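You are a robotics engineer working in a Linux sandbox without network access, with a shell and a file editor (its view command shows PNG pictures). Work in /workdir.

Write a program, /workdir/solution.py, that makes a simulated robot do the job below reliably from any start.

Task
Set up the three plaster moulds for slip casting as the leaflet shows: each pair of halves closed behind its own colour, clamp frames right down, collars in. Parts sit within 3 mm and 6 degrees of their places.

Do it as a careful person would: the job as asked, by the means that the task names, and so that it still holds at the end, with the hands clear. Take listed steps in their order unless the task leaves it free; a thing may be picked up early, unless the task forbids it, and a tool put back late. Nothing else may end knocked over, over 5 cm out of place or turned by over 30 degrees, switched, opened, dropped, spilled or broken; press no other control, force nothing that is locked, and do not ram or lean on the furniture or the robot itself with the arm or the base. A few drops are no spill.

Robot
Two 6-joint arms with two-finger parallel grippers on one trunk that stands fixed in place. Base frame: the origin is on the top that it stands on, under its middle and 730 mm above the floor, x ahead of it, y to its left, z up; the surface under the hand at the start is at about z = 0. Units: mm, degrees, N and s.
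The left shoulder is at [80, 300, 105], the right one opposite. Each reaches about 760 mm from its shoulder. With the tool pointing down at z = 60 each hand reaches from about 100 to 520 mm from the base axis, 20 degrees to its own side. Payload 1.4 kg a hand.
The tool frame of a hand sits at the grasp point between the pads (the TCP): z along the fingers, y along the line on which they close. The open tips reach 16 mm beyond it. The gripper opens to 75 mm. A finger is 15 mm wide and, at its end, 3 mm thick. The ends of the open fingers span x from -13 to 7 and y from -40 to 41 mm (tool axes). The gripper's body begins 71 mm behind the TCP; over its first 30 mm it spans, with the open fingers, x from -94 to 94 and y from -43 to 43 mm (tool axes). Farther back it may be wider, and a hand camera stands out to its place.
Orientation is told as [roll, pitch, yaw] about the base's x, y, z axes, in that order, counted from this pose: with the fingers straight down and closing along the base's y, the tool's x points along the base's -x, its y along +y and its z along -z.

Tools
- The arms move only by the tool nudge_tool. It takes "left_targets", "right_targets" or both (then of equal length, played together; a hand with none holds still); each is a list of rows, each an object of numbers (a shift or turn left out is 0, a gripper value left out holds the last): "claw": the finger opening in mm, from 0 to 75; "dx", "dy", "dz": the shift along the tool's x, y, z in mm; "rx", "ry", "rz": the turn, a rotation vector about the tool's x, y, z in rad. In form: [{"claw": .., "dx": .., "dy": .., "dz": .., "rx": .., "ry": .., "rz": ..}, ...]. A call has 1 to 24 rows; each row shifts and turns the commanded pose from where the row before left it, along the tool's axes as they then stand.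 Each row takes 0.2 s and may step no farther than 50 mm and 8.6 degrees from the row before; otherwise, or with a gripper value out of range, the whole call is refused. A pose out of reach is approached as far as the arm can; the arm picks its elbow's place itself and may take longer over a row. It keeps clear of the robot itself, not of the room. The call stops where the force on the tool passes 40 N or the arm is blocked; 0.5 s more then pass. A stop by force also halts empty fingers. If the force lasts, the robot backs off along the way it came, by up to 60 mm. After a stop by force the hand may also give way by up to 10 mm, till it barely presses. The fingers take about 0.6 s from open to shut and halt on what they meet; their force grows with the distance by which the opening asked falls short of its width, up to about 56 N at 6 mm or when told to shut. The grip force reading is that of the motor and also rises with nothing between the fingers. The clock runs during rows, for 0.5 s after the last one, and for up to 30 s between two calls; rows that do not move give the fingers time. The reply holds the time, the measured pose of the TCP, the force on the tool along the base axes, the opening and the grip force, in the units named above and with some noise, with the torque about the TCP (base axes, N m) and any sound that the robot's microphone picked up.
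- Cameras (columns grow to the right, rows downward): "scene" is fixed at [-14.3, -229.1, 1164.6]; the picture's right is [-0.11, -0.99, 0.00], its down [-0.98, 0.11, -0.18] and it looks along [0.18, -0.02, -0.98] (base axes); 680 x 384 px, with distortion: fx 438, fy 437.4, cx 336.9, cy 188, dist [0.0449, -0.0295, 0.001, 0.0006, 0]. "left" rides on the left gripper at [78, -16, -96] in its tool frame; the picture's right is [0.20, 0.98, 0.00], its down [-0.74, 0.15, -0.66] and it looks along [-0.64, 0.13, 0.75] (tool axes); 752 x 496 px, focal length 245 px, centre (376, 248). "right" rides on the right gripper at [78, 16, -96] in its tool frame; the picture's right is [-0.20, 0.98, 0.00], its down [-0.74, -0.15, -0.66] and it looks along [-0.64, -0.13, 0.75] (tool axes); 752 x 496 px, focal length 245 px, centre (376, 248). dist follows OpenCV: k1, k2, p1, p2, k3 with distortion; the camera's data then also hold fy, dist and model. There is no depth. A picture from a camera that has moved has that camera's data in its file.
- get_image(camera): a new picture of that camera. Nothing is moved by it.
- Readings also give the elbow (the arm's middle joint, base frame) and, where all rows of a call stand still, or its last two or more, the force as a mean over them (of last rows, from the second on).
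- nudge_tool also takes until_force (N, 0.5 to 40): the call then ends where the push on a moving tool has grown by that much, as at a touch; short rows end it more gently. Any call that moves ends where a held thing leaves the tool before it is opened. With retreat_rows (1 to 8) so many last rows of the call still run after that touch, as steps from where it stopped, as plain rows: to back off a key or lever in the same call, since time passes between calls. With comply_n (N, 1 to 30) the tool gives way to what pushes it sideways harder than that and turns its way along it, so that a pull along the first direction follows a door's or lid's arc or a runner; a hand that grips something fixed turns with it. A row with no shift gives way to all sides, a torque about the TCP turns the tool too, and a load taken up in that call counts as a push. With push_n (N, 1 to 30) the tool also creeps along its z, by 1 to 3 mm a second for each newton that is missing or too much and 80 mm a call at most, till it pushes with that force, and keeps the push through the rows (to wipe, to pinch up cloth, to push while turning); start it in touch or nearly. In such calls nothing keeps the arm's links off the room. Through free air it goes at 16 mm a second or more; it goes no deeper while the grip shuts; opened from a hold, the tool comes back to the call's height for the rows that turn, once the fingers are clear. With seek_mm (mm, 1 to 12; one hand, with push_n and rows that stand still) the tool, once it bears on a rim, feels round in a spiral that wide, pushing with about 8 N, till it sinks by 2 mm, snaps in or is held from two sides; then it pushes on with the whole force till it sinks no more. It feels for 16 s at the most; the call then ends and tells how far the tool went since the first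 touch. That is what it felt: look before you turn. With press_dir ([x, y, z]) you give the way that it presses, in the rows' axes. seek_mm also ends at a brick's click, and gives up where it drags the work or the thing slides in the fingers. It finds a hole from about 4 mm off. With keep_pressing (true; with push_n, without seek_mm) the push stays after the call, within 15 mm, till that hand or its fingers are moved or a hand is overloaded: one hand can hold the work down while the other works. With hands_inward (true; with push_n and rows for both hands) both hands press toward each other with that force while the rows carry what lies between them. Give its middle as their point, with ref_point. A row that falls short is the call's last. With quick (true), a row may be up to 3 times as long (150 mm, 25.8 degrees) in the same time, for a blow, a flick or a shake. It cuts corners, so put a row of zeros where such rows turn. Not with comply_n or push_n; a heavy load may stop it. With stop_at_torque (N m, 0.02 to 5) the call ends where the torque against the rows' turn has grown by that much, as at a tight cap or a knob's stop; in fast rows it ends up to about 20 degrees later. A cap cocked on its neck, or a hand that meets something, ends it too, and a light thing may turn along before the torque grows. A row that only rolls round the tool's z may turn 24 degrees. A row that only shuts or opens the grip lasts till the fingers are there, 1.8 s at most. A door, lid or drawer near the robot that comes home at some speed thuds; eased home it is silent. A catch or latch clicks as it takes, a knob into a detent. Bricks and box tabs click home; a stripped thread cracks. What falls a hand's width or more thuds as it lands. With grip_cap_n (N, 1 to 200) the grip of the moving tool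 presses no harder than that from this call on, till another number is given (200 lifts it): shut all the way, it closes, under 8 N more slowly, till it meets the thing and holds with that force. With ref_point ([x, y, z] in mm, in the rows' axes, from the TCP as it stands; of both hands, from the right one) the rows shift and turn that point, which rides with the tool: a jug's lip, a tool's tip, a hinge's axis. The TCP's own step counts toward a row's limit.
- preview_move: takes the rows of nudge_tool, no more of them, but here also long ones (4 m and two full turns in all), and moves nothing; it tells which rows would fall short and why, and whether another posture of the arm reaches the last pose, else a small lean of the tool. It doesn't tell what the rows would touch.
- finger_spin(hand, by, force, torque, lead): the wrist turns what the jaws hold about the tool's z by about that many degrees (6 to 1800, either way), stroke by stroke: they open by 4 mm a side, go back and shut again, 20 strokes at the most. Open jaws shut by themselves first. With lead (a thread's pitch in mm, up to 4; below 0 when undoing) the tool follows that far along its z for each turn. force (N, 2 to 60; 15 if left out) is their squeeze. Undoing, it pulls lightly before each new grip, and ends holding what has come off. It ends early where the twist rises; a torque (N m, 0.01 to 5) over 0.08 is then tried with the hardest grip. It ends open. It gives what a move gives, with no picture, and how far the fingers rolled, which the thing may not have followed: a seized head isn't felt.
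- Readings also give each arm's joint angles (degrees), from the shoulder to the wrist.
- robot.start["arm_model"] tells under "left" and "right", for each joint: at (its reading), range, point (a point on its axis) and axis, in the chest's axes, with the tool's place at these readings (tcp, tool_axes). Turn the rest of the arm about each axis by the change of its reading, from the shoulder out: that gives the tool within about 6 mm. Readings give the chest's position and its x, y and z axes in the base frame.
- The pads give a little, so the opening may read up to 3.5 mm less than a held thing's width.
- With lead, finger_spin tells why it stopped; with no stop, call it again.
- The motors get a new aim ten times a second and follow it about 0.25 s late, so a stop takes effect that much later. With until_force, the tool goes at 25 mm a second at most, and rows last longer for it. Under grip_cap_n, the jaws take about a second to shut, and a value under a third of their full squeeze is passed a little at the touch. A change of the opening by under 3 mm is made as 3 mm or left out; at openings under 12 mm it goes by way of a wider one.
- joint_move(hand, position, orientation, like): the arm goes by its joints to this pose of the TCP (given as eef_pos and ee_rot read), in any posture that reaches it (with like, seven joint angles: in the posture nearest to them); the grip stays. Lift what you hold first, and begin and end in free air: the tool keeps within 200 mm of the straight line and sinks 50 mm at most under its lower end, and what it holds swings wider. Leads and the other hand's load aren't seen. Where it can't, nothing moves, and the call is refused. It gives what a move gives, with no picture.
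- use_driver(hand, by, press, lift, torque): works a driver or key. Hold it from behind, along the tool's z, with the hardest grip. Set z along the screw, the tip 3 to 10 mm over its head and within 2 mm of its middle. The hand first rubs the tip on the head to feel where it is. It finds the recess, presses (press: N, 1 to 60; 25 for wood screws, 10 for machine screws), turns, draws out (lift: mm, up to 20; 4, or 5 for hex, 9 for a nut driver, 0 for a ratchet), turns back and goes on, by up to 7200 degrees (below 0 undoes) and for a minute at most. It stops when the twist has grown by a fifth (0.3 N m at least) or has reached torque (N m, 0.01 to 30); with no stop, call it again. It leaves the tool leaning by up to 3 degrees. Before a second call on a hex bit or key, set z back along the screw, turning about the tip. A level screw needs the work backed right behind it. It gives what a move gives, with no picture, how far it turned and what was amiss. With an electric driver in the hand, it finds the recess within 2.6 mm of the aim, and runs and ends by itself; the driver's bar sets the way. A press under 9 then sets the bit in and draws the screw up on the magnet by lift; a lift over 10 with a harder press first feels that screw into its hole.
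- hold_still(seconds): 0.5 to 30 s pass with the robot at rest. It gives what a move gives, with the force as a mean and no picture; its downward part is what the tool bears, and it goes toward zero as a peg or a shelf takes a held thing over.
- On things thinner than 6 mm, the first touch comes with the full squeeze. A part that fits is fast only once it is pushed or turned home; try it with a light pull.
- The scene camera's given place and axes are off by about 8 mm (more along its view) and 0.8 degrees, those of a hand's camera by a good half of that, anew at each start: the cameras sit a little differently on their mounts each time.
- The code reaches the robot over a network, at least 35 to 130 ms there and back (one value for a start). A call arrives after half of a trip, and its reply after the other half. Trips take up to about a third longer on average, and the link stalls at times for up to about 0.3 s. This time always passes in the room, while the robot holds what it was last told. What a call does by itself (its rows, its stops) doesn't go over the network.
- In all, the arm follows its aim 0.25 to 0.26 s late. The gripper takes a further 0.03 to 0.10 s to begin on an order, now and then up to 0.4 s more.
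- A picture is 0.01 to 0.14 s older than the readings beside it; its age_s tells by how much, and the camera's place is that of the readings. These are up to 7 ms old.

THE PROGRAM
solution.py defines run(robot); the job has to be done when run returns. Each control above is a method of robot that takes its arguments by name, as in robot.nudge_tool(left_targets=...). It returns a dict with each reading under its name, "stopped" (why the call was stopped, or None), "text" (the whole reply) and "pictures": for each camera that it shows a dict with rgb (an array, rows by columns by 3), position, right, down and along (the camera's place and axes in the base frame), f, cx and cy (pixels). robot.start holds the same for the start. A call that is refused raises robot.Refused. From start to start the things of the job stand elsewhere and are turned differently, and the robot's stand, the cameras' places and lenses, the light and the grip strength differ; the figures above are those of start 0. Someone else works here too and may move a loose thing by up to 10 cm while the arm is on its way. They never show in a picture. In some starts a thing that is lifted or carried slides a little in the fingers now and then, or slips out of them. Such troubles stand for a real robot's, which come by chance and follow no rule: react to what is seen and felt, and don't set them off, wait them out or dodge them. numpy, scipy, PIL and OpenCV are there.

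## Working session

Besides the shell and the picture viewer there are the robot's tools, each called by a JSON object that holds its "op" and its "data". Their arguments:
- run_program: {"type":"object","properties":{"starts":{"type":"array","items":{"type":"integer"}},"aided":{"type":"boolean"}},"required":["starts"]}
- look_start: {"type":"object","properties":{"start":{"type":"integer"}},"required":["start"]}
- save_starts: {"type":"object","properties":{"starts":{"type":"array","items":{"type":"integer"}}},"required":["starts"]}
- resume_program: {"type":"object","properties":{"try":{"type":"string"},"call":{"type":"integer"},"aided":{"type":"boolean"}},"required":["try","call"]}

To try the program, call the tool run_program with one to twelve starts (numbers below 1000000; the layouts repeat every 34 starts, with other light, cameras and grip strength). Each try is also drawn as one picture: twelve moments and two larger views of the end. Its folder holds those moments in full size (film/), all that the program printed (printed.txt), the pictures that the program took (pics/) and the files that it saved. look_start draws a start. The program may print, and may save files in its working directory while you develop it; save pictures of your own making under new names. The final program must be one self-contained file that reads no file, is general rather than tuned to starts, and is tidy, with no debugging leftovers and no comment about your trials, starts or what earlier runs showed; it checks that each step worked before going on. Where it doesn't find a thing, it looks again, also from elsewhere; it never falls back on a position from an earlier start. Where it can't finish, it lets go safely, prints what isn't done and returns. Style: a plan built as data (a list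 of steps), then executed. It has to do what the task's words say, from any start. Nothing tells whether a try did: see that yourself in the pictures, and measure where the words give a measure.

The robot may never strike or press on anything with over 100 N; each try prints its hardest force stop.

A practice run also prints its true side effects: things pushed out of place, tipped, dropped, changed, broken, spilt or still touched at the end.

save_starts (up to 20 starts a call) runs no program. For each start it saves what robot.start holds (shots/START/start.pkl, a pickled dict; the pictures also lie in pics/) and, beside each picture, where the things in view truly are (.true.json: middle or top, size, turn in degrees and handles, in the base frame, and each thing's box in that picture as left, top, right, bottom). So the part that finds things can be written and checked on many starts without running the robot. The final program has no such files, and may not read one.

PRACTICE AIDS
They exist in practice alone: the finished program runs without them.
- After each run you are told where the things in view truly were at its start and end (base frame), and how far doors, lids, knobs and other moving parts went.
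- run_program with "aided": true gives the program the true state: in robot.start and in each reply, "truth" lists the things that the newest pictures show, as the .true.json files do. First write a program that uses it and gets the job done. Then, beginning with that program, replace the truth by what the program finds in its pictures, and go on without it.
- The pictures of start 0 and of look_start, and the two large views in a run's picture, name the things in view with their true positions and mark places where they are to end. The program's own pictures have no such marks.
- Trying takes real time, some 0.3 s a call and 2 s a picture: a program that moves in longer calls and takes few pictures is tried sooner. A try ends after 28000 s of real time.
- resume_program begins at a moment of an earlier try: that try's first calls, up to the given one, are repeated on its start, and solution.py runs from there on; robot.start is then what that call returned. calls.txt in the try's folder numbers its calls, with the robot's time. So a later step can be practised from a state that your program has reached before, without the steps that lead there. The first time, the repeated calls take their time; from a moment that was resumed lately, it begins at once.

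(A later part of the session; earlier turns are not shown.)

```bash
cd /workdir && cat src/a_math.py src/b_shapes.py
```

```text
"""Sets up three plaster moulds on the casting bed, in the leaflet's order.

The hand cameras find every part by fitting its known shape to the edges in their
pictures. The same fits tell where the hands truly are, so each grasp and each
placement is steered by sight and checked by sight afterwards.
Units are mm and radians; a pose is a 4 x 4 matrix.
"""
import contextlib
import functools
import itertools
import math
from dataclasses import dataclass, field, replace

import cv2
import numpy as np
from scipy.spatial import ConvexHull
from scipy.spatial.transform import Rotation

DEG = math.pi / 180
X, Y, Z = np.eye(3)
TOOL_DOWN = np.diag([-1.0, 1.0, -1.0])
HANDS = ("left", "right")


# ---------------------------------------------------------------- poses

def norm(v):
    return float(np.linalg.norm(v))


def unit(v):
    v = np.asarray(v, float)
    return v / np.maximum(np.linalg.norm(v, axis=-1, keepdims=True), 1e-12)


def skew(v):
    return np.array([[0, -v[2], v[1]], [v[2], 0, -v[0]], [-v[1], v[0], 0.0]])


def rot(vector):
    return cv2.Rodrigues(np.asarray(vector, float))[0]


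def rotvec(matrix):
    v = np.array([matrix[2, 1] - matrix[1, 2], matrix[0, 2] - matrix[2, 0], matrix[1, 0] - matrix[0, 1]]) / 2
    sine, cosine = math.sqrt(v @ v), (matrix[0, 0] + matrix[1, 1] + matrix[2, 2] - 1) / 2
    if cosine < -0.99:
        return Rotation.from_matrix(matrix[:3, :3]).as_rotvec()
    return v * (math.atan2(sine, cosine) / sine) if sine > 1e-12 else v


def pose(place=(0, 0, 0), turn=None):
    matrix = np.eye(4)
    matrix[:3, 3] = place
    if turn is not None:
        matrix[:3, :3] = turn
    return matrix


def inv(matrix):
    return pose(-matrix[:3, :3].T @ matrix[:3, 3], matrix[:3, :3].T)


def apply(matrix, points):
    return np.asarray(points, float) @ matrix[:3, :3].T + matrix[:3, 3]


def shifted(matrix, by):
    return pose(matrix[:3, 3] + by, matrix[:3, :3])


def stepped(matrix, step):
    """The pose shifted by step[:3] and turned about its own origin by step[3:], in the outer axes."""
    return pose(matrix[:3, 3] + step[:3], rot(step[3:]) @ matrix[:3, :3])


def offset(start, end):
    """The step that leads from one pose to another."""
    return np.r_[end[:3, 3] - start[:3, 3], rotvec(end[:3, :3] @ start[:3, :3].T)]


def lever(arm):
    """Maps a step about one point to the same step about the point that lies `arm` from it."""
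    matrix = np.eye(6)
    matrix[:3, 3:] = -skew(arm)
    return matrix


def angle(a, b):
    return math.acos(max(-1.0, min(1.0, float(unit(a) @ unit(b)))))


def aligning(a, b):
    """The least turn that takes direction a to direction b."""
    return rot(unit(np.cross(a, b)) * angle(a, b))


# ---------------------------------------------------------------- shapes

HEIGHTS = {"red": 46, "blue": 70, "green": 58}
PITCH = 105
POCKETS = {"red": -PITCH, "blue": 0, "green": PITCH}
BOARD, FLOOR, FOOT, SHOULDER, SPIGOT = 9, 12, 17.8, 22.6, 9.1


def box(x, y, z):
    return np.array(list(itertools.product(x, y, z)), float)


def drum(levels, sides=12):
    """Corners of a round body, given as (radius, height) pairs."""
    turns = np.arange(sides) * 2 * math.pi / sides
    return np.array([(r * math.cos(t), r * math.sin(t), z) for r, z in levels for t in turns])


def hull(corners):
    """The planes (outward normal, offset) of a convex body."""
    return np.unique(np.round(ConvexHull(corners).equations, 4) + 0.0, axis=0)


class Shape:
    """A rigid thing: convex solids that hide and collide, and points along the edges that show."""

    def __init__(self, name, colour=None, sides=1, spacing=2.5):
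        self.name, self.colour, self.spacing, self.parts = name, colour, spacing, [self]
        self.ups, self.tumbles = [Z], []      # the axes that may point up: as it is laid down, and after a fall
        self.twins = np.array([pose(turn=rot(Z * 2 * math.pi * i / sides)) for i in range(sides)])
        self.corners, self.planes, self.rows, self.patches, self.barrels = [], [], [], [], []

    def solid(self, corners):
        self.corners.append(np.asarray(corners, float))
        self.planes.append(hull(corners))

    def line(self, a, b, face, other, weight=1.0):
        """An edge between two faces with the given outward normals."""
        a, b = np.asarray(a, float), np.asarray(b, float)
        count = max(2, round(norm(b - a) / self.spacing))
        for t in (np.arange(count) + 0.8) / (count + 0.6):
            self.rows.append(np.r_[a + t * (b - a), unit(b - a), unit(face), unit(other), weight])

    def loop(self, corners, face, others=None, weight=1.0):
        for i, a in enumerate(corners):
            self.line(a, corners[(i + 1) % len(corners)], face, face if others is None else others[i], weight)

    def square(self, x, y, z, face, outward=1, weight=1.0):
        """A level rectangle whose edges lead on to upright faces."""
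        corners = [(x[0], y[0], z), (x[1], y[0], z), (x[1], y[1], z), (x[0], y[1], z)]
        self.loop(corners, face, [outward * n for n in (-Y, X, Y, -X)], weight)

    def arc(self, radius, z, face, wall, span=(0, 2 * math.pi), weight=1.0):
        """A level arc; its wall's normal is given as (outward, upward)."""
        count = max(4, round(radius * (span[1] - span[0]) / self.spacing))
        for t in span[0] + (np.arange(count) + 0.5) / count * (span[1] - span[0]):
            out = np.array([math.cos(t), math.sin(t), 0])
            self.rows.append(np.r_[radius * out + z * Z, np.cross(Z, out), face,
                                   unit(wall[0] * out + wall[1] * Z), weight])

    def patch(self, colour, centre, u, v):
        """A rectangle of one colour that faces along u x v."""
        centre, u, v = (np.asarray(a, float) for a in (centre, u, v))
        face = unit(np.cross(u, v))
        corners = np.array([centre - u - v, centre + u - v, centre + u + v, centre - u + v])
        self.patches.append((colour, corners, face))
        self.loop(corners, face, weight=2.5)

    def finish(self):
        rows = np.array(self.rows).reshape(-1, 13)
        self.points, self.tangents, self.faces, self.others = (rows[:, i:i + 3] for i in (0, 3, 6, 9))
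        self.weights = rows[:, 12]
        self.outline = np.vstack(self.corners)
        self.centre = (self.outline.min(0) + self.outline.max(0)) / 2
        self.radius = float(np.linalg.norm(self.outline - self.centre, axis=1).max())
        return self

    def up(self, place):
        """The axis that points up once the thing has come to rest from a pose."""
        axes = np.vstack(np.array(self.ups + self.tumbles) @ self.twins[:, :3, :3])
        return axes[(axes @ place[2, :3]).argmax()]


def half_shape(colour):
    """Origin under the middle of the parting face; x points out of that face."""
    s = Shape(f"{colour} half", "white", 1)
    height = HEIGHTS[colour]
    step, bevel, top, neck = height - SHOULDER, height - 3.4, 23.25, 10.5
    s.solid(box((-28, 0), (-28, 28), (0, step)))
    s.solid(np.vstack([box((-25, 0), (-25, 25), (step, bevel)), box((-top, 0), (-top, top), (height,))]))
    for half, z, face, hollow in ((28, 0, -Z, 15), (28, step, Z, None), (top, height, Z, neck)):
        s.line((-half, -half, z), (-half, half, z), face, -X)
        for side in (-1, 1):
            s.line((-half, side * half, z), (0, side * half, z), face, side * Y)
            if hollow:
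                s.line((0, side * hollow, z), (0, side * half, z), face, X)
    s.line((-25, -25, bevel), (-25, 25, bevel), Z, -X, weight=-1)
    for side in (-1, 1):
        s.line((-25, side * 25, bevel), (0, side * 25, bevel), Z, side * Y, weight=-1)
        for half, z in ((28, (0, step)), (25, (step, bevel))):
            s.line((-half, side * half, z[0]), (-half, side * half, z[1]), -X, side * Y)
            s.line((0, side * half, z[0]), (0, side * half, z[1]), X, side * Y)
        s.line((0, side * neck, height - 16), (0, side * neck, height), X, -side * Y)
    s.arc(neck, height, Z, (-1, 0), (math.pi / 2, 3 * math.pi / 2))
    s.patch(colour, (-18.2, 0, height), 3.1 * X, 17.9 * Y)
    s.patch(colour, (-28, 0, step - 5.3), 3.2 * Z, 22 * Y)
    s.ups, s.tumbles = [Z, X, -X], [Y, -Y, -Z]
    return s.finish()


def pair_shape(colour):
    """Two halves, closed; it has the left one's axes."""
    s, half, mirror = Shape(f"{colour} pair", "white"), HALF_SHAPES[colour], np.diag([-1.0, -1.0, 1.0])
    for corners in half.corners:
        s.solid(np.vstack([corners, corners @ mirror]))
    for turn in (np.eye(3), mirror):
        s.rows += [np.r_[(row[:12].reshape(4, 3) @ turn).ravel(), row[12]] for row in half.rows if row[0] < 0]
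        s.patches += [(colour, corners @ turn, face @ turn) for _, corners, face in half.patches]
    s.parts = [half, half]
    return s.finish()


def foot_shape():
    s = Shape("foot", "white", 4)
    s.solid(box((-28, 28), (-28, 28), (0, FOOT)))
    s.solid(drum([(15, FOOT), (13, 23)]))
    s.square((-28, 28), (-28, 28), FOOT, Z)
    s.square((-28, 28), (-28, 28), 0, -Z)
    for x, y in itertools.product((-1, 1), (-1, 1)):
        s.line((28 * x, 28 * y, 0), (28 * x, 28 * y, FOOT), x * X, y * Y)
    s.arc(13, 23, Z, (5, 2))
    s.arc(15, FOOT, Z, (5, 2))
    s.tumbles = [X, -Z]
    return s.finish()


def frame_shape():
    s = Shape("frame", "orange", 4)
    inner = 25.75
    for side in (-1, 1):
        s.solid(box((side * inner, side * 29), (-29, 29), (0, 16)))
        s.solid(box((-29, 29), (side * inner, side * 29), (0, 16)))
    for z, face in ((0, -Z), (16, Z)):
        s.square((-29, 29), (-29, 29), z, face)
        s.square((-inner, inner), (-inner, inner), z, face, -1)
    for x, y in itertools.product((-1, 1), (-1, 1)):
        s.line((29 * x, 29 * y, 0), (29 * x, 29 * y, 16), x * X, y * Y)
    s.tumbles = [X]
    return s.finish()


def collar_shape():
    s = Shape("collar", "dark", 24)
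    s.solid(drum([(21, SPIGOT), (21, 26)], 20))
    s.solid(drum([(9.5, 0), (9.5, SPIGOT)]))
    s.arc(21, 26, Z, (1, 0))
    s.arc(16.8, 26, Z, (-1, 0.6))
    s.arc(21, SPIGOT, -Z, (1, 0))
    s.arc(9.5, 0, -Z, (1, -3))
    s.barrels.append((21, SPIGOT, 26))
    s.ups, s.tumbles = [Z, unit((SPIGOT, 0, 12))], [X, -Z]
    return s.finish()


def bed_shape():
    """Origin under the middle pocket; x runs from the red pocket to the green one, the marks lie toward -y."""
    s = Shape("bed", "wood", 1, 4.0)
    front, back = -48, 42
    s.solid(box((-160, 160), (front, back), (0, FLOOR)))
    for side, edge in ((-1, front), (1, back)):
        s.solid(box((-160, 160), (side * 29, edge), (FLOOR, 18)))
        s.solid(box((side * 29, side * (PITCH - 29)), (-29, 29), (FLOOR, 18)))
        s.solid(box((side * (PITCH + 29), side * 160), (-29, 29), (FLOOR, 18)))
    s.square((-160, 160), (front, back), 18, Z)
    s.square((-160, 160), (front, back), 0, -Z)
    for colour, x in POCKETS.items():
        s.square((x - 29, x + 29), (-29, 29), 18, Z, -1)
        s.square((x - 29, x + 29), (-29, 29), FLOOR, Z, -1, weight=0.3)
        s.patch(colour, (x, -38.7, 18), 22 * X, 5.5 * Y)
    return s.finish()


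def board_shape():
    s = Shape("board", "brown", 2, 10.0)
    s.solid(box((-165, 165), (-400, 400), (0, BOARD)))
    s.square((-165, 165), (-400, 400), BOARD, Z)
    s.square((-165, 165), (-400, 400), 0, -Z)
    return s.finish()


def leaflet_shape():
    """Origin under the middle of its lower edge; it leans back along x."""
    s = Shape("leaflet", "white", 1, 10.0)
    corners = np.array([(0, -210, 0), (0, 210, 0), (146, 210, 272), (146, -210, 272)], float)
    s.solid(np.vstack([corners, corners[2:] * (1, 1, 0)]))
    s.loop(corners, unit((-272, 0, 146)))
    return s.finish()


def finger_shape(hand, opening):
    """The fingers' edges that stand out against the scene in the hand's own camera (tool axes)."""
    s = Shape("fingers", spacing=2.0)
    s.corners.append(box((0,), (0,), (0,)))
    lines = [((7.2, 25.2, -54.5), (7.3, 7.55, -12.7)), ((7.3, 7.55, -12.7), (7.3, 2.7, 14.2)),
             ((4, 0.2, 14.8), (-5, -0.4, 14.0)), ((-5, -0.4, 14.0), (-45, 2.0, -30.7))]
    heel = [((-30, 24.9, -62.7), (7.3, 25.1, -62.6)), ((7.3, 25.1, -62.6), (7.2, 25.2, -54.8))]
    for side in (-1, 1):
        for ends in lines + (heel if (side > 0) == (hand == "right") else []):
            s.line(*((x, side * (y + opening / 2), z) for x, y, z in ends), X - Z, X - Z)
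    return s.finish()


def gripper_solids(opening):
    """Convex pieces of the fingers and of the gripper's body (tool axes)."""
    sections = [(16, -6, 2.6), (-12.7, -30, 7.6), (-36, -50, 17.5), (-55, -75, 25.3), (-64, -92, 25.3),
                (-80, -92, 25.3)]
    solids = []
    for side in (-1, 1):
        for pair in zip(sections, sections[1:]):
            solids.append(np.vstack([box((back, 7.4), (side * opening / 2, side * (opening / 2 + thick)), (z,))
                                     for z, back, thick in pair]))
    return solids + [box((-85, 8), (-46, 46), (-106, -70))]


FOOT_SHAPE, FRAME_SHAPE, COLLAR_SHAPE, BED_SHAPE = foot_shape(), frame_shape(), collar_shape(), bed_shape()
HALF_SHAPES = {colour: half_shape(colour) for colour in POCKETS}
PAIR_SHAPES = {colour: pair_shape(colour) for colour in POCKETS}
BOARD_SHAPE, LEAFLET_SHAPE = board_shape(), leaflet_shape()
```

```bash
cd /workdir && cat src/c_fit.py src/e_world.py
```

```text
# ---------------------------------------------------------------- fitting shapes to pictures

def blocked(planes, eye, points, margin=0.3):
    """Which of the points a convex body hides from the eye."""
    at_eye = planes[:, :3] @ eye + planes[:, 3] + margin
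    at_point = points @ planes[:, :3].T + planes[:, 3] + margin
    with np.errstate(divide="ignore", invalid="ignore"):
        crossing = at_eye / (at_eye - at_point)
    enters = np.where(at_eye > 0, np.where(at_point > 0, 2.0, crossing), 0).max(1)
    leaves = np.where((at_eye <= 0) & (at_point > 0), crossing, 1).min(1)
    return enters < leaves


def visible_edges(shape, eye):
    """Points, tangents and weights of the edges that show from an eye given in the shape's axes."""
    view = unit(eye - shape.points)
    a, b = (view * shape.faces).sum(1), (view * shape.others).sum(1)
    front, back = np.maximum(a, b), np.minimum(a, b)
    rim = back < 0.0
    keep = (front > 0.12) & (rim | ((back > 0.15) & (shape.weights > 0)))
    points, tangents = shape.points[keep], shape.tangents[keep]
    weights = (np.abs(shape.weights) * np.where(rim, 1, 0.6))[keep]
    for radius, low, high in shape.barrels:
        reach = math.hypot(eye[0], eye[1])
        if reach > radius + 1:
            heights = np.linspace(low + 2, high - 2, 5)
            for turn in math.atan2(eye[1], eye[0]) + np.array([-1, 1]) * math.acos(radius / reach):
                points = np.vstack([points, [(radius * math.cos(turn), radius * math.sin(turn), z) for z in heights]])
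                tangents, weights = np.vstack([tangents, np.tile(Z, (5, 1))]), np.r_[weights, np.ones(5)]
    hidden = np.zeros(len(points), bool)
    for planes in shape.planes:
        hidden |= blocked(planes, eye, points)
    return points[~hidden], tangents[~hidden], weights[~hidden]


def disc(radius):
    return cv2.getStructuringElement(cv2.MORPH_ELLIPSE, (2 * radius + 1, 2 * radius + 1))


PAD = 48
FINE = 64                         # pictures are kept as whole numbers, in this many steps to a grey level


class Picture:
    def __init__(self, data):
        self.rgb = np.asarray(data["rgb"]) if "KEEP" in globals() else None  #DEV
        self.smooth = cv2.GaussianBlur(np.asarray(data["rgb"], np.int16) * FINE, (0, 0), 0.7)
        self.f, self.middle = data["f"], np.array([data["cx"], data["cy"]]) - 0.5
        self.size = np.array(self.smooth.shape[1::-1])
        u, _, vt = np.linalg.svd(np.column_stack([data["right"], data["down"], data["along"]]))
        self.camera = pose(data["position"], u @ vt)
        self.free = np.ones(self.smooth.shape[:2], bool)
        self.responses = None

    def painted(self, solids, seen, grow=0):
        """A mask of where convex solids show."""
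        mask = np.zeros(self.free.shape, np.uint8)
        for corners in solids:
            there = apply(seen, corners)
            if there[:, 2].min() > 5:
                outline = cv2.convexHull(self.pixels(there).clip(-9000, 9000).astype(np.float32))
                cv2.fillConvexPoly(mask, (outline * 8).round().astype(np.int32), 1, shift=3)
        if grow:
            mask = cv2.dilate(mask, disc(grow))
        return mask > 0

    def edge_maps(self):
        """For eight directions, how clearly an edge with that normal passes near each pixel."""
        if self.responses is None:
            image = cv2.GaussianBlur(self.smooth.astype(np.float32) / FINE, (0, 0), 0.7)
            gx, gy = (cv2.Sobel(image, -1, *order, scale=1 / 8) for order in ((1, 0), (0, 1)))
            add = np.ones((1, 3), np.float32)
            xx, xy, yy = (cv2.transform(a, add) for a in (gx * gx, gx * gy, gy * gy))
            least = 1.2 + 0.003 * cv2.transform(image, add)
            strength = np.clip((np.sqrt(xx + yy) / least - 1) / 2.5, 0, 1) * self.free
            maps = []
            for turn in np.arange(8) * math.pi / 8:
                c, s = math.cos(turn), math.sin(turn)
                share = (c * c * xx + 2 * c * s * xy + s * s * yy) / (xx + yy + 1e-6)
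                share *= share
                maps.append(cv2.GaussianBlur(strength * share * share, (0, 0), 1.0))
            maps = 127 * np.array(maps)
            self.responses = np.pad((maps - 0.6 * maps.mean(0)).round().astype(np.int8), ((0, 0), (PAD, PAD), (PAD, PAD)))
        return self.responses

    def slide(self, shape, seen, reach, hiders=(), most=140):
        """Slides the shape's outline over the picture; gives the best score and the pose that goes with it."""
        _, pixels, normals, weights = self.edges(shape, seen, hiders)
        if len(pixels) < 12:
            return 0.0, seen
        every = 1 + len(pixels) // most
        pixels, normals, weights = pixels[::every], normals[::every], weights[::every].astype(np.float32)
        reach = int(min(reach, PAD))
        kinds = np.round(np.arctan2(normals[:, 1], normals[:, 0]) / (math.pi / 8)).astype(int) % 8
        cells = pixels.round().astype(int) + PAD - reach
        windows = np.lib.stride_tricks.sliding_window_view(self.edge_maps(), (2 * reach + 1,) * 2, (1, 2))
        scores = np.tensordot(weights / weights.sum() / 127, windows[kinds, cells[:, 1], cells[:, 0]], 1)
        row, column = np.unravel_index(scores.argmax(), scores.shape)
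        middle = pixels.mean(0)
        before, after = self.rays(np.array([middle, middle + (column - reach, row - reach)]))
        depth = apply(seen, shape.centre)[2]
        return float(scores[row, column]), shifted(seen, (after - before) * depth)

    def rays(self, pixels):
        return np.column_stack([(pixels - self.middle) / self.f, np.ones(len(pixels))])

    def pixels(self, points):
        """Where points, given in the camera's axes, show."""
        return self.f * points[:, :2] / np.maximum(points[:, 2:], 1.0) + self.middle

    def shows(self, pixels):
        inside = ((pixels > 3) & (pixels < self.size - 4)).all(1)
        cells = np.where(inside[:, None], pixels, 0).round().astype(int)
        return inside & self.free[cells[:, 1], cells[:, 0]]

    def edges(self, shape, seen, hiders=()):
        """The model's edge points (own axes) with their pixels, image normals and weights."""
        points, tangents, weights = visible_edges(shape, inv(seen)[:3, 3])
        there = apply(seen, points)
        pixels = self.pixels(there)
        keep = self.shows(pixels) & (there[:, 2] > 20)
        for other, place in hiders:
            back = inv(place)
            for planes in other.planes:
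                keep &= ~blocked(planes, back[:3, 3], apply(back, there), 0.5)
        along = self.pixels(apply(seen, points + tangents)) - pixels
        weights = weights * np.minimum(1, np.linalg.norm(along, axis=1) * shape.spacing / 3)
        normals = unit(along[:, ::-1] * (1, -1))
        return points[keep], pixels[keep], normals[keep], weights[keep]

    def search(self, pixels, normals, reach, count=3):
        """The strongest steps in colour across each edge point: offsets in pixels and strengths from 0 to 1."""
        steps = np.arange(-reach - 2, reach + 3)
        profile = 0
        for side in (-1.3, 0, 1.3):
            at = (pixels + side * normals[:, ::-1] * (1, -1))[:, None] + steps[:, None] * normals[:, None]
            profile = profile + cv2.remap(self.smooth, at.astype(np.float32), None, cv2.INTER_CUBIC,
                                          borderMode=cv2.BORDER_REPLICATE) / (3 * FINE)
        slope = np.linalg.norm(profile[:, 2:] - profile[:, :-2], axis=2) / 2
        before, here, after = slope[:, :-2], slope[:, 1:-1], slope[:, 2:]
        least = 1.5 + 0.012 * profile[:, 2:-2].mean(2)
        peaks = np.where((here > before) & (here >= after) & (here > least), here, 0)
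        where = steps[2:-2] + (before - after) / np.minimum(2 * (before - 2 * here + after), -1e-6)
        best = np.argsort(-peaks, axis=1)[:, :count]
        peaks, least, where = (np.take_along_axis(a, best, 1) for a in (peaks, least, where))
        strength = np.clip((peaks - least) / (3 * least), 0, 1) * np.sqrt(peaks / np.maximum(peaks[:, :1], 1e-6))
        return np.where(peaks > 0, where, 0), strength

    def slopes(self, points, seen, normals):
        """How far each point moves along its image normal for a step of the pose in the camera's axes."""
        there = apply(seen, points)
        scale = self.f / there[:, 2:]
        pull = np.column_stack([normals, -(normals * there[:, :2]).sum(1) / there[:, 2]]) * scale
        return np.hstack([pull, np.cross(there - seen[:3, 3], pull)])


@dataclass
class Fit:
    seen: np.ndarray          # the thing's pose in the camera's axes
    info: np.ndarray          # how sharply the picture alone fixes that pose
    pull: np.ndarray          # the picture's pull away from it, where a prior held it back
    support: float            # the share of its visible edges that were found
    length: float             # the weight of its visible edges


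def fit_shape(picture, shape, seen, prior=None, hiders=(), reaches=(6, 4, 2, 2)):
    """Moves a pose until the shape's edges lie on the picture's. The prior is (pose, information)."""
    anchor, stiffness = prior or (seen, np.diag([1 / 30 ** 2] * 3 + [1 / (20 * DEG) ** 2] * 3))
    for reach in reaches:
        points, pixels, normals, weights = picture.edges(shape, seen, hiders)
        if len(points) < 8:
            return Fit(seen, np.zeros((6, 6)), np.zeros(6), 0.0, 0.0)
        where, strength = picture.search(pixels, normals, reach)
        for width in (0.6 * reach, 0.4 * reach, 0.3 * reach):
            moved = ((picture.pixels(apply(seen, points)) - pixels) * normals).sum(1)
            gaps = where - moved[:, None]
            belief = strength * np.exp(-0.5 * (gaps / width) ** 2)
            choice = belief.argmax(1)[:, None]
            gaps, belief = np.take_along_axis(gaps, choice, 1)[:, 0], np.take_along_axis(belief, choice, 1)[:, 0]
            slopes = picture.slopes(points, seen, normals)
            weighted = slopes.T * (belief * weights / max(1.0, 0.3 * reach) ** 2)
            info, pull = weighted @ slopes, weighted @ gaps
            step = np.linalg.solve(info + stiffness, pull + stiffness @ offset(seen, anchor))
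            seen = stepped(seen, step)
    found = np.sqrt(strength) * np.exp(-0.5 * ((where - moved[:, None]) / 0.9) ** 2)
    return Fit(seen, info, pull - info @ step, float(found.max(1) @ weights / weights.sum()), float(weights.sum()))


def track(picture, shape, seen, doubt, hiders=()):
    """Fits a shape near where it is expected; doubt is the covariance of that pose."""
    points, pixels, normals, _ = picture.edges(shape, seen, hiders)
    if len(points) < 8:
        return fit_shape(picture, shape, seen, hiders=hiders, reaches=(2,))
    slopes = picture.slopes(points, seen, normals)
    bends = slopes - normals @ np.linalg.lstsq(normals, slopes, rcond=0.05)[0]
    sway, bend = (math.sqrt(((s @ doubt) * s).sum(1).mean()) for s in (slopes, bends))
    prior, start = (seen, np.linalg.inv(2 * doubt)), seen
    if sway > 1.2:
        count = int(min(bend ** 2 * 1.5, 60))
        steps = np.random.default_rng(0).multivariate_normal(np.zeros(6), doubt, count)
        across = np.diag([1.0, 1.0, 0, 0, 0, 0]) * (shape.radius < 100)
        tries = [picture.slide(shape, stepped(seen, step - across @ step), 3 + 4 * sway, hiders)
                 for step in [np.zeros(6), *steps]]
        start = max(tries, key=lambda t: t[0])[1]
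    reaches = (3, 2, 2) if bend < 0.8 else (5, 3, 2, 2) if bend < 2 else (8, 6, 4, 3, 2, 2)
    return fit_shape(picture, shape, start, prior, hiders, reaches)


def find_mount(picture, hand, opening, given):
    """The camera's true pose on its hand, from where the fingers show; given is its nominal pose."""
    shape, seen = finger_shape(hand, opening), inv(given)
    prior = seen, np.diag([1 / 5.0 ** 2] * 3 + [1 / (0.3 * DEG) ** 2] * 3)
    tries = [picture.slide(shape, shifted(seen, depth * Z), 26) for depth in range(-15, 16, 3)]
    fit = fit_shape(picture, shape, max(tries, key=lambda t: t[0])[1], prior, reaches=(5, 3, 2, 2))
    return inv(fit.seen)


# ---------------------------------------------------------------- where the hands and the things truly are

def spread(place, turn):
    """A pose's covariance from its standard deviations in mm and in degrees."""
    return np.diag(np.r_[np.broadcast_to(place, 3), np.broadcast_to(turn, 3) * DEG] ** 2)


def in_axes(frame):
    """Maps a step in the outer axes to the same step in the frame's axes."""
    return np.kron(np.eye(2), frame[:3, :3].T)


# An arm's errors: joint offsets, joint play, its stand, its hand, and a rest that changes with the posture.
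ERROR_MEANS = np.array([np.array([0, 0.5, 0, 0, 0, 0]) * DEG, np.array([0.1, 0.05, 0, 0.1, 0.12, 0.15]) * DEG,
                        [0, 0, 0, 0, -0.8 * DEG, 0], [-1.5, 0, 0, 0, 0, 0], np.zeros(6)])
ERROR_SIGMAS = np.array([np.array([0.8, 0.8, 2.2, 3, 1.5, 1.5]) * DEG, np.array([5, 5, 3, 15, 10, 25]) * DEG / 100,
                         [10, 3, 6, 0.4 * DEG, 0.9 * DEG, 0.3 * DEG], [1.5, 1.5, 3, *[0.3 * DEG] * 3],
                         [1.2, 1.2, 1.2, *[0.4 * DEG] * 3]])


@dataclass(eq=False)
class Thing:
    shape: Shape
    pose: np.ndarray
    slot: np.ndarray          # its rows in the world's covariance
    base: object = None       # the thing that it rides on
    absent: bool = False      # it is not at that pose any more
    lost: bool = False        # and it has to be looked for
    misses: int = 0           # how often in a row it did not show where it should

    @property
    def centre(self):
        return apply(self.pose, self.shape.centre)

    def lose(self):
        self.absent = self.lost = True

    def rides_on(self, other):
        return self.base is not None and (self.base is other or self.base.rides_on(other))


class World:
    """A Kalman filter over the errors of both arms and the poses of all things."""

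    def __init__(self, arms):
        self.arms, self.things = arms, []
        self.errors = {arm.hand: ERROR_MEANS.copy() for arm in arms}
        self.slots = {arm.hand: i * 30 + np.arange(30) for i, arm in enumerate(arms)}
        self.last_postures = {arm.hand: arm.q for arm in arms}
        self.covariance = np.diag(np.tile(ERROR_SIGMAS.ravel() ** 2, len(arms)))

    def add(self, shape, place, doubt, base=None):
        size = len(self.covariance)
        self.covariance = np.pad(self.covariance, (0, 6))
        self.things.append(Thing(shape, place, size + np.arange(6)))
        self.put(self.things[-1], place, doubt, base)
        return self.things[-1]

    def put(self, thing, place, doubt, base=None):
        """Gives a thing a new pose, whose doubt is its own or comes on top of that of the thing that it rides on."""
        thing.pose, thing.base, thing.absent, thing.lost, thing.misses = place, base, False, False, 0
        self.covariance[thing.slot], self.covariance[:, thing.slot] = 0, 0
        if base:
            arm = lever(place[:3, 3] - base.pose[:3, 3])
            self.covariance[thing.slot] = arm @ self.covariance[base.slot]
            self.covariance[:, thing.slot] = self.covariance[:, base.slot] @ arm.T
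        self.covariance[np.ix_(thing.slot, thing.slot)] += doubt

    def loosen(self, thing, doubt):
        """Allows that a thing has been moved, with all that rides on it."""
        things = [thing, *(other for other in self.things if other.rides_on(thing))]
        rows = np.concatenate([other.slot for other in things])
        spreading = np.vstack([lever(other.pose[:3, 3] - thing.pose[:3, 3]) for other in things])
        self.covariance[np.ix_(rows, rows)] += spreading @ doubt @ spreading.T

    def tool(self, arm, q=None):
        """The tool's true pose now, or in another posture with the play in its middle."""
        offsets, play, stand, hand, rest = self.errors[arm.hand]
        plain = arm.linkage.tool((arm.q - play * arm.lash if q is None else q) + offsets)
        return stepped(plain, lever(plain[:3, 3] - arm.linkage.base) @ stand + in_axes(plain).T @ hand + rest)

    def camera(self, arm):
        return self.tool(arm) @ arm.mount

    def posture(self, arm, goal, frame=np.eye(4), slack=None):
        """The posture that truly brings a frame that rides on the tool to the goal.

        Given some slack, the big joints, which move by jerks, stay at rest where the others will do.
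        """
        offsets = self.errors[arm.hand][0]
        fresh = arm.linkage.solve(goal @ inv(frame)) - offsets
        tries = [] if slack is None else [(arm.link, [3, 4, 5]), (arm.link, [1, 3, 4, 5])]
        weights = np.ones(6) if slack is None else 1 / slack
        for q, joints in [*tries, (fresh if np.isfinite(fresh).all() else arm.link, list(range(6)))]:
            q = q.copy()
            for _ in range(5):
                tool = self.tool(arm, q)
                error = weights * offset(tool @ frame, goal)
                slopes = weights[:, None] * (lever(tool[:3, :3] @ frame[:3, 3]) @ arm.linkage.jacobian(q + offsets))
                q[joints] += np.linalg.lstsq(slopes[:, joints], error, rcond=None)[0].clip(-0.3, 0.3)
            if np.abs(error).max() < 0.75 and arm.linkage.room(q) > 2 * DEG:
                break
        return q

    def advance(self, arm):
        """Lets the part of the arm's error that can't be foreseen fade as the arm moves."""
        travel = np.abs(arm.q - self.last_postures[arm.hand])
        self.last_postures[arm.hand] = arm.q
        kept, rows = math.exp(-travel.sum() / (40 * DEG) - 0.004), self.slots[arm.hand][24:]
        self.errors[arm.hand][4] *= kept
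        self.covariance[rows] *= kept
        self.covariance[:, rows] *= kept
        loose = arm.linkage.jacobian(arm.q) * np.minimum(travel + 0.03 * DEG, 0.6 * ERROR_MEANS[1])
        self.covariance[np.ix_(rows, rows)] += (1 - kept ** 2) * np.diag(ERROR_SIGMAS[4] ** 2) + loose @ loose.T

    def sight(self, arm, thing):
        """The thing's expected pose in the camera, its slopes against the filter's state, and its covariance."""
        tool, joints = self.tool(arm), arm.linkage.jacobian(arm.q)
        own = np.hstack([joints, -joints * arm.lash, lever(tool[:3, 3] - arm.linkage.base), in_axes(tool).T, np.eye(6)])
        camera = tool @ arm.mount
        slopes = np.zeros((6, len(self.covariance)))
        slopes[:, thing.slot] = in_axes(camera)
        slopes[:, self.slots[arm.hand]] = -in_axes(camera) @ lever(thing.pose[:3, 3] - tool[:3, 3]) @ own
        seen = inv(camera) @ thing.pose
        blur = spread(0.1 + norm(seen[:3, 3]) ** 2 / 150000, 0.15 if thing.shape.radius > 100 else 0.5)
        return seen, slopes, slopes @ self.covariance @ slopes.T + blur

    def observe(self, arm, thing, fit):
        """Takes in a fit; one that the filter would not have believed counts less."""
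        seen, slopes, doubt = self.sight(arm, thing)
        pull = fit.pull - fit.info @ offset(fit.seen, seen)
        force = np.linalg.solve(np.eye(6) + fit.info @ doubt, pull)
        doubt = doubt * max(1.0, force @ doubt @ force / 25)
        gain = self.covariance @ slopes.T @ np.linalg.inv(np.eye(6) + fit.info @ doubt)
        change = gain @ pull
        self.covariance -= gain @ fit.info @ slopes @ self.covariance
        self.covariance = (self.covariance + self.covariance.T) / 2
        for other in self.arms:
            self.errors[other.hand] += change[self.slots[other.hand]].reshape(5, 6)
            other.play = self.errors[other.hand][1].clip(0.03 * DEG, DEG)
        for other in self.things:
            other.pose = stepped(other.pose, change[other.slot])
```

```bash
cd /workdir && cat src/f_find.py
```

```text
# ---------------------------------------------------------------- finding things

CELL = 4.0
CORNER, EXTENT = np.array([-80.0, -840.0]), np.array([200, 420])
GRID = CORNER + CELL * np.moveaxis(np.indices(EXTENT), 0, -1)


def robot_solids(linkage, q):
    """Solids around an arm's links."""
    points = linkage.chain(q)[0]
    knots = np.vstack([np.linspace(a, b, 4, endpoint=False) for a, b in zip(points, points[1:])] + [points[-1]])
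    ball = drum([(22, -38), (42, -14), (42, 14), (22, 38)], 8)
    return [np.vstack([a + ball, b + ball]) for a, b in zip(knots, knots[1:])]


def base_solids(linkage):
    return [linkage.base + drum([(46, 0), (46, 130)]), linkage.base + box((-38, 38), (-102, 102), (0, 5))]


MAST = [drum([(22, z)]) - X * (z - 100) / 4.5 for z in range(100, 500, 50)]
TRUNK = [drum([(52, 0), (52, 40), (36, 115)])] + [np.vstack(pair) for pair in zip(MAST, MAST[1:])]


# Tests on a pixel's log ratios of green to red and of blue to green, and on its brightness.
COLOURS = {"white": lambda a, b, light: (a > -0.15) & (a < 0.1) & (b > -0.2) & (b < 0.08) & (light > 60),
           "dark": lambda a, b, light: (a > -0.05) & (a < 0.2) & (b > -0.03) & (b < 0.25) & (light < 125),
           "orange": lambda a, b, light: (a < -0.38) & (b < -0.5),
           "red": lambda a, b, light: (a < -0.4) & (b > -0.5) & (a - b < -0.12),
           "green": lambda a, b, light: (a > 0.03) & (a - b > 0.4),
           "blue": lambda a, b, light: (a > 0.05) & (b > 0.15) & (a + b > 0.3),
           "brown": lambda a, b, light: (a < -0.15) & (a > -0.4) & (b < -0.08) & (a - b < 0.08),
           "wood": lambda a, b, light: (a > -0.32) & (b < -0.2) & (a - b > 0.11)}


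class View(Picture):
    """A hand camera's picture, with the state that the robot was in."""

    def __init__(self, arm, data, others=()):
        super().__init__(data)
        self.hand, self.linkage, self.mount, self.q, self.lash = arm.hand, arm.linkage, arm.mount, arm.q, arm.lash
        self.free = ~self.painted(gripper_solids(arm.opening), inv(self.mount), 3)
        for other in others:
            self.free &= ~self.painted(robot_solids(other.linkage, other.q), inv(self.camera), 4)
            self.free &= ~self.painted(gripper_solids(other.opening), inv(self.camera) @ other.linkage.tool(other.q), 12)
        self.unexplained = self.free.copy()

    def palette(self):
        """For each pixel, one bit for each of the COLOURS."""
        image = self.smooth.astype(np.float32) / FINE
        red, green, blue = np.moveaxis(np.log(image + 6), 2, 0)
        light = image.max(2)
        shade = np.clip((250 - light) / 150, 0, 1)
        a, b = green - red + 0.15 * shade, blue - green + 0.22 * shade
        return np.packbits([test(a, b, light) for test in COLOURS.values()], 0, "little")[0]

    def coloured(self, colour):
        return self.palette & (1 << list(COLOURS).index(colour)) > 0

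    def from_above(self, image, height):
        """The image as it lies on a level plane, over the grid."""
        back = inv(self.camera)
        plane = np.column_stack([back[:3, 1] * CELL, back[:3, 0] * CELL, apply(back, [*CORNER, height])])
        lens = np.array([[self.f, 0, self.middle[0]], [0, self.f, self.middle[1]], [0, 0, 1]])
        warped = cv2.warpPerspective(image.astype(np.uint8), lens @ plane, tuple(EXTENT[::-1].tolist()),
                                     flags=cv2.INTER_NEAREST | cv2.WARP_INVERSE_MAP)
        return warped * (GRID @ back[2, :2] + back[2, 2] * height + back[2, 3] > 20)

    def likeness(self, shape, fit, hiders=()):
        """How well edges and colours speak for a fit; about 1 for a plain view of the right thing."""
        open_ = self.free.copy()
        for other, seen in hiders:
            if norm(apply(seen, other.centre)) < norm(apply(fit.seen, shape.centre)):
                open_ &= ~self.painted(other.corners, seen)
        body, score = self.painted(shape.corners, fit.seen) & open_, 0.0
        for colour, corners, face in shape.patches:
            if (fit.seen[:3, :3] @ face) @ unit(apply(fit.seen, corners[0])) < -0.15:
                mark = self.painted([corners], fit.seen) & open_
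                score += 16 * ((mark & self.coloured(colour)).sum() - 0.35 * mark.sum())
                body &= ~self.painted([corners], fit.seen, 1)
        score += (body & self.coloured(shape.colour)).sum() - 0.3 * body.sum()
        if shape.colour == "white":
            score -= 10 * sum((body & self.coloured(colour)).sum() for colour in POCKETS)
        size = 42 if shape.colour == "white" else shape.radius
        area = (apply(fit.seen, shape.centre)[2] / self.f) ** 2 / (3 * size ** 2)
        return score * area + (fit.support - 0.5) * fit.length * shape.spacing / (4 * size)


def votes(views, image, height):
    """Over the grid: the share of the views, the near ones first, in which the image is set; and their weight."""
    total = weight = 0
    for view in views:
        nearness = 1 / (1 + (((GRID - view.camera[:2, 3]) ** 2).sum(2) / 280 ** 2) ** 2)
        total = total + nearness * view.from_above(image(view) & view.unexplained, height)
        weight = weight + nearness * view.from_above(view.unexplained, height)
    return (total / (weight + 0.15)).astype(np.float32), weight


def find_board(views):
    """A first guess of the board's pose."""
    share = votes(views, lambda v: v.coloured("brown"), BOARD)[0] - votes(views, lambda v: v.coloured("wood"), BOARD)[0]
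    size = np.ptp(BOARD_SHAPE.outline[:, :2], axis=0) / CELL
    sums = cv2.blur(share, tuple(size[::-1].astype(int).tolist()), borderType=cv2.BORDER_CONSTANT)
    return pose([*GRID.reshape(-1, 2)[sums.argmax()], 0])


def fit_board(view, seen, doubt):
    """Lays the board over the brown in a picture, then onto its edges."""
    rows, columns = np.nonzero(view.free[::9, ::9] & (view.coloured("brown") | view.coloured("wood"))[::9, ::9])
    rays, signs = view.rays(9.0 * np.column_stack([columns, rows])), view.coloured("brown")[9 * rows, 9 * columns] - 0.5
    chance, stiffness, half = np.random.default_rng(0), np.linalg.inv(doubt), BOARD_SHAPE.outline.max(0)[:2]

    def worth(step):
        back = inv(stepped(seen, step))
        ways = rays @ back[:3, :3].T
        hits = back[:2, 3] + ways[:, :2] * (back[2, 3] - BOARD) / np.maximum(-ways[:, 2:], 1e-6)
        return signs @ np.clip(0.5 + (half - np.abs(hits)).min(1) / 8, 0, 1) - step @ stiffness @ step / 2

    middle, scatter = np.zeros(6), doubt
    for _ in range(7):
        best = np.array(sorted(chance.multivariate_normal(middle, scatter, 120), key=worth)[-15:])
        middle, scatter = best.mean(0), 0.8 * np.cov(best.T) + 0.2 * scatter
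    return fit_shape(view, BOARD_SHAPE, stepped(seen, middle), (seen, stiffness / 2), reaches=(6, 4, 3, 2, 2))


def in_front(view, shape, place, things):
    """Those of the things that may hide a part of the shape, with their poses in the camera."""
    back = inv(view.camera)
    aim = apply(back @ place, shape.centre)
    hiders = []
    for thing in things:
        other = apply(back, thing.centre)
        gap = norm(other - aim * np.clip(other @ aim / (aim @ aim), 0, 1))
        if thing.shape is not BOARD_SHAPE and not thing.absent and gap < shape.radius + thing.shape.radius:
            hiders.append((thing.shape, back @ thing.pose))
    return hiders


def resting(shape, up, yaw, anchor=None):
    """The pose of a shape that rests on the plane z = 0, one of its axes up and its anchor over the origin."""
    turn = rot(Z * yaw) @ aligning(up, Z)
    middle = turn @ (shape.centre if anchor is None else anchor)
    return pose([-middle[0], -middle[1], -(shape.outline @ turn[2]).min()], turn)


def on_board(board, points):
    """How far inside the board's outline the points lie."""
    return (BOARD_SHAPE.outline.max(0)[:2] - np.abs(apply(inv(board), points)[..., :2])).min(-1)


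def inward(board, spot):
    """The direction in which the board lies from its edge nearest to a spot."""
    return unit([on_board(board, spot + way) - on_board(board, spot) for way in (X, Y, Z)])


def grounds(board, spot):
    """The planes that a thing may rest on at a spot: the board, the table, or the slope across the board's edge."""
    depth = on_board(board, spot)
    planes = [pose([*spot[:2], BOARD * (depth > -10)])]
    if -40 < depth < 10:
        planes.append(pose([*spot[:2], min(BOARD, BOARD + 0.2 * depth)], rot(np.cross(inward(board, spot), Z) * 0.2)))
    return planes


def perches(things, spot, lift):
    """The planes, about so high, on which a fallen thing may lie on top of other things or lean against them."""
    near = [apply(t.pose, shape_points(t.shape)) for t in things if t.shape in PARTS and not t.absent]
    points = np.vstack([[(*spot[:2], 0)], *near])
    if points[np.linalg.norm(points[:, :2] - spot[:2], axis=1) < 45, 2].max() < max(14, lift):
        return []
    level = pose([*spot[:2], BOARD + max(6, lift)])
    return [level] + [level @ pose(turn=rot(turns(2, yaw * DEG) @ X * 0.4)) for yaw in range(0, 360, 60)]


def clearest(views, spot, radius):
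    """The views in the order of how well they show a place."""
    def worth(view):
        there = apply(inv(view.camera), spot + drum([(radius, -10), (radius, 20)], 8))
        return (view.shows(view.pixels(there)) & (there[:, 2] > 20)).mean() ** 3 / max(180, norm(there.mean(0))) \
            * (norm(there.mean(0)) < 520)
    return sorted((view for view in views if worth(view) > 1 / 1400), key=worth, reverse=True)


@dataclass(eq=False)
class Guess:
    shape: Shape
    pose: np.ndarray
    doubt: np.ndarray
    ground: float = 0.0       # the height of what it is taken to lie on
    scores: list = field(default_factory=list)

    def weigh(self, view, things):
        """Fits the guess to one more view."""
        seen, axes = inv(view.camera) @ self.pose, in_axes(view.camera)
        own, hiders = axes @ self.doubt @ axes.T, in_front(view, self.shape, self.pose, things)
        blur = spread(2 + norm(seen[:3, 3]) / 100, 1.5)
        fit = track(view, self.shape, seen, own + blur, hiders)
        self.scores.append(view.likeness(self.shape, fit, hiders))
        if fit.support > 0.5:
            gain = own @ np.linalg.inv(np.eye(6) + fit.info @ (own + blur))
            self.pose = stepped(self.pose, axes.T @ gain @ (fit.pull - fit.info @ offset(fit.seen, seen)))
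            self.doubt = axes.T @ (own - gain @ fit.info @ own) @ axes

    @property
    def score(self):
        lowest = apply(self.pose, self.shape.outline)[:, 2].min()
        misfit = max(0, -4.5 - lowest, lowest - 4.5 - max(BOARD, 1.3 * self.ground))
        return sum(self.scores) / (len(self.scores) + 0.5) - misfit / 20

    def overlaps(self, things):
        inner = apply(self.pose, self.shape.centre + 0.6 * (self.shape.outline - self.shape.centre))
        return any((apply(inv(t.pose), inner) @ planes[:, :3].T + planes[:, 3]).max(1).min() < -3
                   for t in things if not t.absent and t.shape is not BOARD_SHAPE for planes in t.shape.planes)


def identify(everything, spot, planes, ways, things):
    """The likeliest things at a spot. Each way (a shape, its axis that is up, its point at the spot) is tried."""
    views, tried = clearest(everything, spot, 35), []
    large = ways[0][0] is BED_SHAPE
    doubt = spread((7, 7, 5), 3 if large else 6)
    for view in views[:2]:
        back, near, starts = inv(view.camera), in_front(view, FOOT_SHAPE, pose(spot), things), []
        reach = 4 + 26 * view.f / max(100, apply(back, spot)[2])
        for (shape, up, anchor), ground in itertools.product(ways, planes[:1] if large else planes):
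            span = 360 / len(shape.twins) if abs(up[2]) > 0.99 else 360
            tries = [view.slide(shape, back @ ground @ resting(shape, up, yaw * DEG, anchor), reach, near)
                     for yaw in np.arange(0, span, 4 if large else 12)]
            scores = np.array([score for score, _ in tries])
            peaks = np.flatnonzero((scores >= np.roll(scores, 1)) & (scores >= np.roll(scores, -1)))
            for rank, i in enumerate(peaks[np.argsort(-scores[peaks])][:3]):
                head_start = 0.1 * (rank == 0 and abs(up[2]) > 0.99)
                starts.append((scores[i] + head_start, Guess(shape, view.camera @ tries[i][1], doubt, ground[2, 3])))
        for _, guess in sorted(starts, key=lambda start: -start[0])[:16]:
            guess.weigh(view, things)
            tried.append(guess)
    for count in (8, 3):
        tried = sorted((g for g in tried if not g.overlaps(things)), key=lambda g: -g.score)[:count]
        if tried:
            views = clearest(everything, apply(tried[0].pose, tried[0].shape.centre), 35)[:5]
        for guess in tried:
            guess.scores, guess.doubt = [], doubt / 2
            for view in views:
                guess.weigh(view, things)
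    return sorted(tried, key=lambda g: -g.score)


# What gives a thing away: a colour at a height, the size of its blot, the least share of the views, and the shapes.
CLUES = [("green", 24, 7, 0.1, [BED_SHAPE]), ("blue", 24, 7, 0.1, [BED_SHAPE]),
         *((colour, HEIGHTS[colour] + 6, 7, 0.07, [shape]) for colour, shape in HALF_SHAPES.items()),
         ("white", 24, 12, 0.25, [FOOT_SHAPE, *HALF_SHAPES.values()]),
         ("orange", 17, 20, 0.08, [FRAME_SHAPE]), ("dark", 22, 11, 0.25, [COLLAR_SHAPE])]
WANTED = {BED_SHAPE: 1, FOOT_SHAPE: 3, FRAME_SHAPE: 3, COLLAR_SHAPE: 3, **dict.fromkeys(HALF_SHAPES.values(), 2)}
PARTS = [*WANTED, *PAIR_SHAPES.values()]
SURE, POSSIBLE = 0.55, 0.4
LIFTS = (0, 22, 45, 75)           # how high over the board a fallen thing is looked for


def ways_to_lie(shapes, colour, fallen):
    """What a blot of colour may be: a mark on an upright thing, or the thing itself in any of its resting poses."""
    ways = []
    for shape in shapes:
        marks = [(shape, Z, corners.mean(0)) for name, corners, _ in shape.patches if name == colour]
        ways += marks[:1] or [(shape, up, None) for up in shape.ups + shape.tumbles * fallen]
    return ways


class Sight:
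    """Takes pictures, finds things in them and keeps the world up to date."""

    def __init__(self, robot, world):
        self.robot, self.world = robot, world
        self.board = self.leaflet = None
        self.cloth = np.zeros(EXTENT, np.float32)
        self.fixtures = TRUNK + [solid for arm in world.arms for solid in base_solids(arm.linkage)]

    def snap(self, arm):
        view = View(arm, self.robot.get_image(camera=arm.hand)["pictures"][arm.hand],
                    [other for other in self.world.arms if other is not arm])
        view.camera = self.world.camera(view)
        note_view(view)  #DEV
        return view

    def settle(self, views):
        """Finds the board and the leaflet, and by the board the errors of the arms."""
        world = self.world
        self.board = world.add(BOARD_SHAPE, find_board(views), spread((25, 25, 0.1), (0.05, 0.05, 2)))
        for view in views:
            world.advance(view)
            seen, _, doubt = world.sight(view, self.board)
            fit = fit_board(view, seen, doubt)
            if fit.support > 0.5 and fit.length > 20:
                world.observe(view, self.board, fit)
        for view in views:
            self.follow(view)
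        guess = Guess(LEAFLET_SHAPE, self.board.pose @ pose(175 * X), spread((12, 25, 3), (0.3, 3, 1)))
        for view in clearest(views, apply(guess.pose, LEAFLET_SHAPE.centre), 60)[:8]:
            guess.weigh(view, [])
        self.leaflet = world.add(LEAFLET_SHAPE, guess.pose, spread(1, 0.1))

    def follow(self, view, first=(), hiders=()):
        """Fits the known things to a view; gives the fits of those that should show in it."""
        world, fits = self.world, {}
        world.advance(view)
        view.camera = world.camera(view)
        for thing in sorted(world.things, key=lambda t: (t not in first, t.shape.radius < 100,
                                                         norm(t.centre - view.camera[:3, 3]))):
            if thing.absent or thing is self.leaflet or norm(thing.centre - view.camera[:3, 3]) > 380 + thing.shape.radius:
                continue
            seen, _, doubt = world.sight(view, thing)
            near = [*in_front(view, thing.shape, thing.pose, set(world.things) - {thing}), *hiders]
            if view.edges(thing.shape, seen, near)[3].sum() < 25:
                continue
            fits[thing] = fit = track(view, thing.shape, seen, doubt, near)
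            if fit.support > 0.6:
                world.observe(view, thing, fit)
                view.camera, thing.misses = world.camera(view), 0
            elif fit.support < 0.35 and fit.length * thing.shape.spacing > 4 * thing.shape.radius:
                thing.misses += 1
        log_view(view, fits, hiders)  #DEV
        return fits

    def seeds(self, views, colour, height, size, least):
        """Spots where the views agree on a colour that no known thing accounts for, the clearest first."""
        share = cv2.GaussianBlur(votes(views, lambda v: v.coloured(colour), height)[0], (0, 0), size / CELL)
        peaks = (share == cv2.dilate(share, np.ones((11, 11), np.uint8))) & (share > least)
        spots = np.column_stack([GRID[peaks], np.full(peaks.sum(), height)])[np.argsort(-share[peaks])]
        behind = apply(inv(self.leaflet.pose), spots)
        return spots[(spots[:, 0] > -45) & (spots[:, 0] < 640) & (on_board(self.board.pose, spots) > -260)
                     & ((behind[:, 0] < -5) | (np.abs(behind[:, 1]) > 235))]

    def account(self, views, things):
        """Masks what is known already; of the bed only its marks, since something may lie on it."""
        solids = [apply(thing.pose, corners) for thing in things if thing is not self.board and not thing.absent
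                  for corners in ([patch[1] for patch in thing.shape.patches] if thing.shape is BED_SHAPE
                                  else thing.shape.corners)]
        for view in views:
            view.unexplained = view.free & ~view.painted(self.fixtures + solids, inv(view.camera), 3)

    def discover(self, views, wanted, fallen, thorough):
        """Guesses for the things that are wanted (a count for each shape), the surest first."""
        found = []
        for lift, (colour, height, size, least, shapes) in itertools.product([None, *LIFTS * thorough], CLUES):
            shapes, tried = [shape for shape in shapes if wanted.get(shape)], []
            for _ in range(2 if lift is not None else 24 if len(shapes) > 1 else 9):
                if all(sum(g.shape is shape and g.score > SURE for g in found) >= wanted[shape] for shape in shapes):
                    break
                things = self.world.things + [Thing(g.shape, g.pose, None) for g in found if g.score > SURE or not fallen]
                self.account(views, things)
                spots = ((spot, grounds(self.board.pose, spot) if lift is None else perches(things, spot, lift))
                         for spot in self.seeds(views, colour, height + (lift or 0), size, least)
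                         if all(norm(spot - other) > 20 for other in tried))
                spot, planes = next(((spot, planes) for spot, planes in spots if planes), (None, None))
                if spot is None:
                    break
                best = [guess for guess in identify(views, spot, planes, ways_to_lie(shapes, colour, fallen), things)[:1]
                        if guess.score > (SURE if colour in POCKETS else POSSIBLE)]
                found += best
                if fallen or not best:
                    tried.append(spot)
        return sorted(found, key=lambda g: -g.score)

    def missing(self):
        counts = {shape: count - sum(t.shape.parts.count(shape) for t in self.world.things if not t.lost)
                  for shape, count in WANTED.items()}
        return {shape: count for shape, count in counts.items() if count}

    def seat(self, shape, place):
        """The pose and its doubt; a thing that lies level on the board or on the table is set down on it."""
        up = shape.up(place)
        level = pose(place[:3, 3], aligning(place[:3, :3] @ up, Z) @ place[:3, :3])
        corners = apply(level, shape.outline)
        lowest = corners[:, 2].min()
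        depths = on_board(self.board.pose, corners[corners[:, 2] < lowest + 1])
        if angle(place[:3, :3] @ up, Z) * shape.radius < 4.5 + 2 * (shape is COLLAR_SHAPE) and (
                depths.mean() > 6 or depths.max() < -3):
            ground = BOARD * (depths.mean() > 0)
            if abs(lowest - ground) < 8:
                return shifted(level, (ground - lowest) * Z), spread((6, 6, 0.4), (0.3, 0.3, 3))
        return place, spread((6, 6, 5), 3)

    def take_stock(self, views, least=POSSIBLE, fallen=False, thorough=False):
        """Looks for what is missing in the views, and enters what it finds in the world."""
        world, found = self.world, []
        for guess in self.discover(views, self.missing(), fallen, thorough):
            if guess.shape in self.missing() and guess.score > least and not (fallen and guess.overlaps(found)):
                lost = [thing for thing in world.things if thing.lost and thing.shape is guess.shape]
                found.append(min(lost, key=lambda t: norm(t.pose[:3, 3] - guess.pose[:3, 3])) if lost
                             else world.add(guess.shape, guess.pose, guess.doubt))
                world.put(found[-1], guess.pose, guess.doubt)
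        for _ in range(2 if found else 0):
            for thing in found:
                world.put(thing, *self.seat(thing.shape, thing.pose))
            for view in views:
                self.follow(view)

    def clutter(self, views):
        """Over the grid, the height of the red cloth that lies about, carved from its outlines."""
        self.account(views, self.world.things)
        blots = {}
        for view in views:
            red = view.coloured("red") & view.unexplained
            warm = cv2.morphologyEx((red | view.coloured("orange") & view.unexplained).astype(np.uint8),
                                    cv2.MORPH_CLOSE, np.ones((7, 7), np.uint8))
            count, labels = cv2.connectedComponents(warm)
            blots[view] = np.zeros_like(warm)
            for label in np.flatnonzero(np.bincount(labels[red], minlength=count) > 400):
                cv2.fillConvexPoly(blots[view], cv2.convexHull(np.argwhere((labels == label) & red)[:, ::-1]), 1)
        heights = np.zeros(EXTENT, np.float32)
        for height in range(10, 170, 10):
            share, weight = votes(views, lambda v: blots[v] > 0, height)
            heights[(share * (weight + 0.15) > 0.7 * weight) & (weight > 0.15) & (heights == height - 10)] = height
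        heights = cv2.morphologyEx(heights, cv2.MORPH_OPEN, disc(3))
        count, labels = cv2.connectedComponents((heights > 0).astype(np.uint8))
        heap = (np.bincount(labels[heights > 70], minlength=count) > 60)[labels] & (heights > 0)
        return heap * np.minimum(heights, 30 + 2.5 * CELL * cv2.distanceTransform(heap.astype(np.uint8), cv2.DIST_L2, 5))
```

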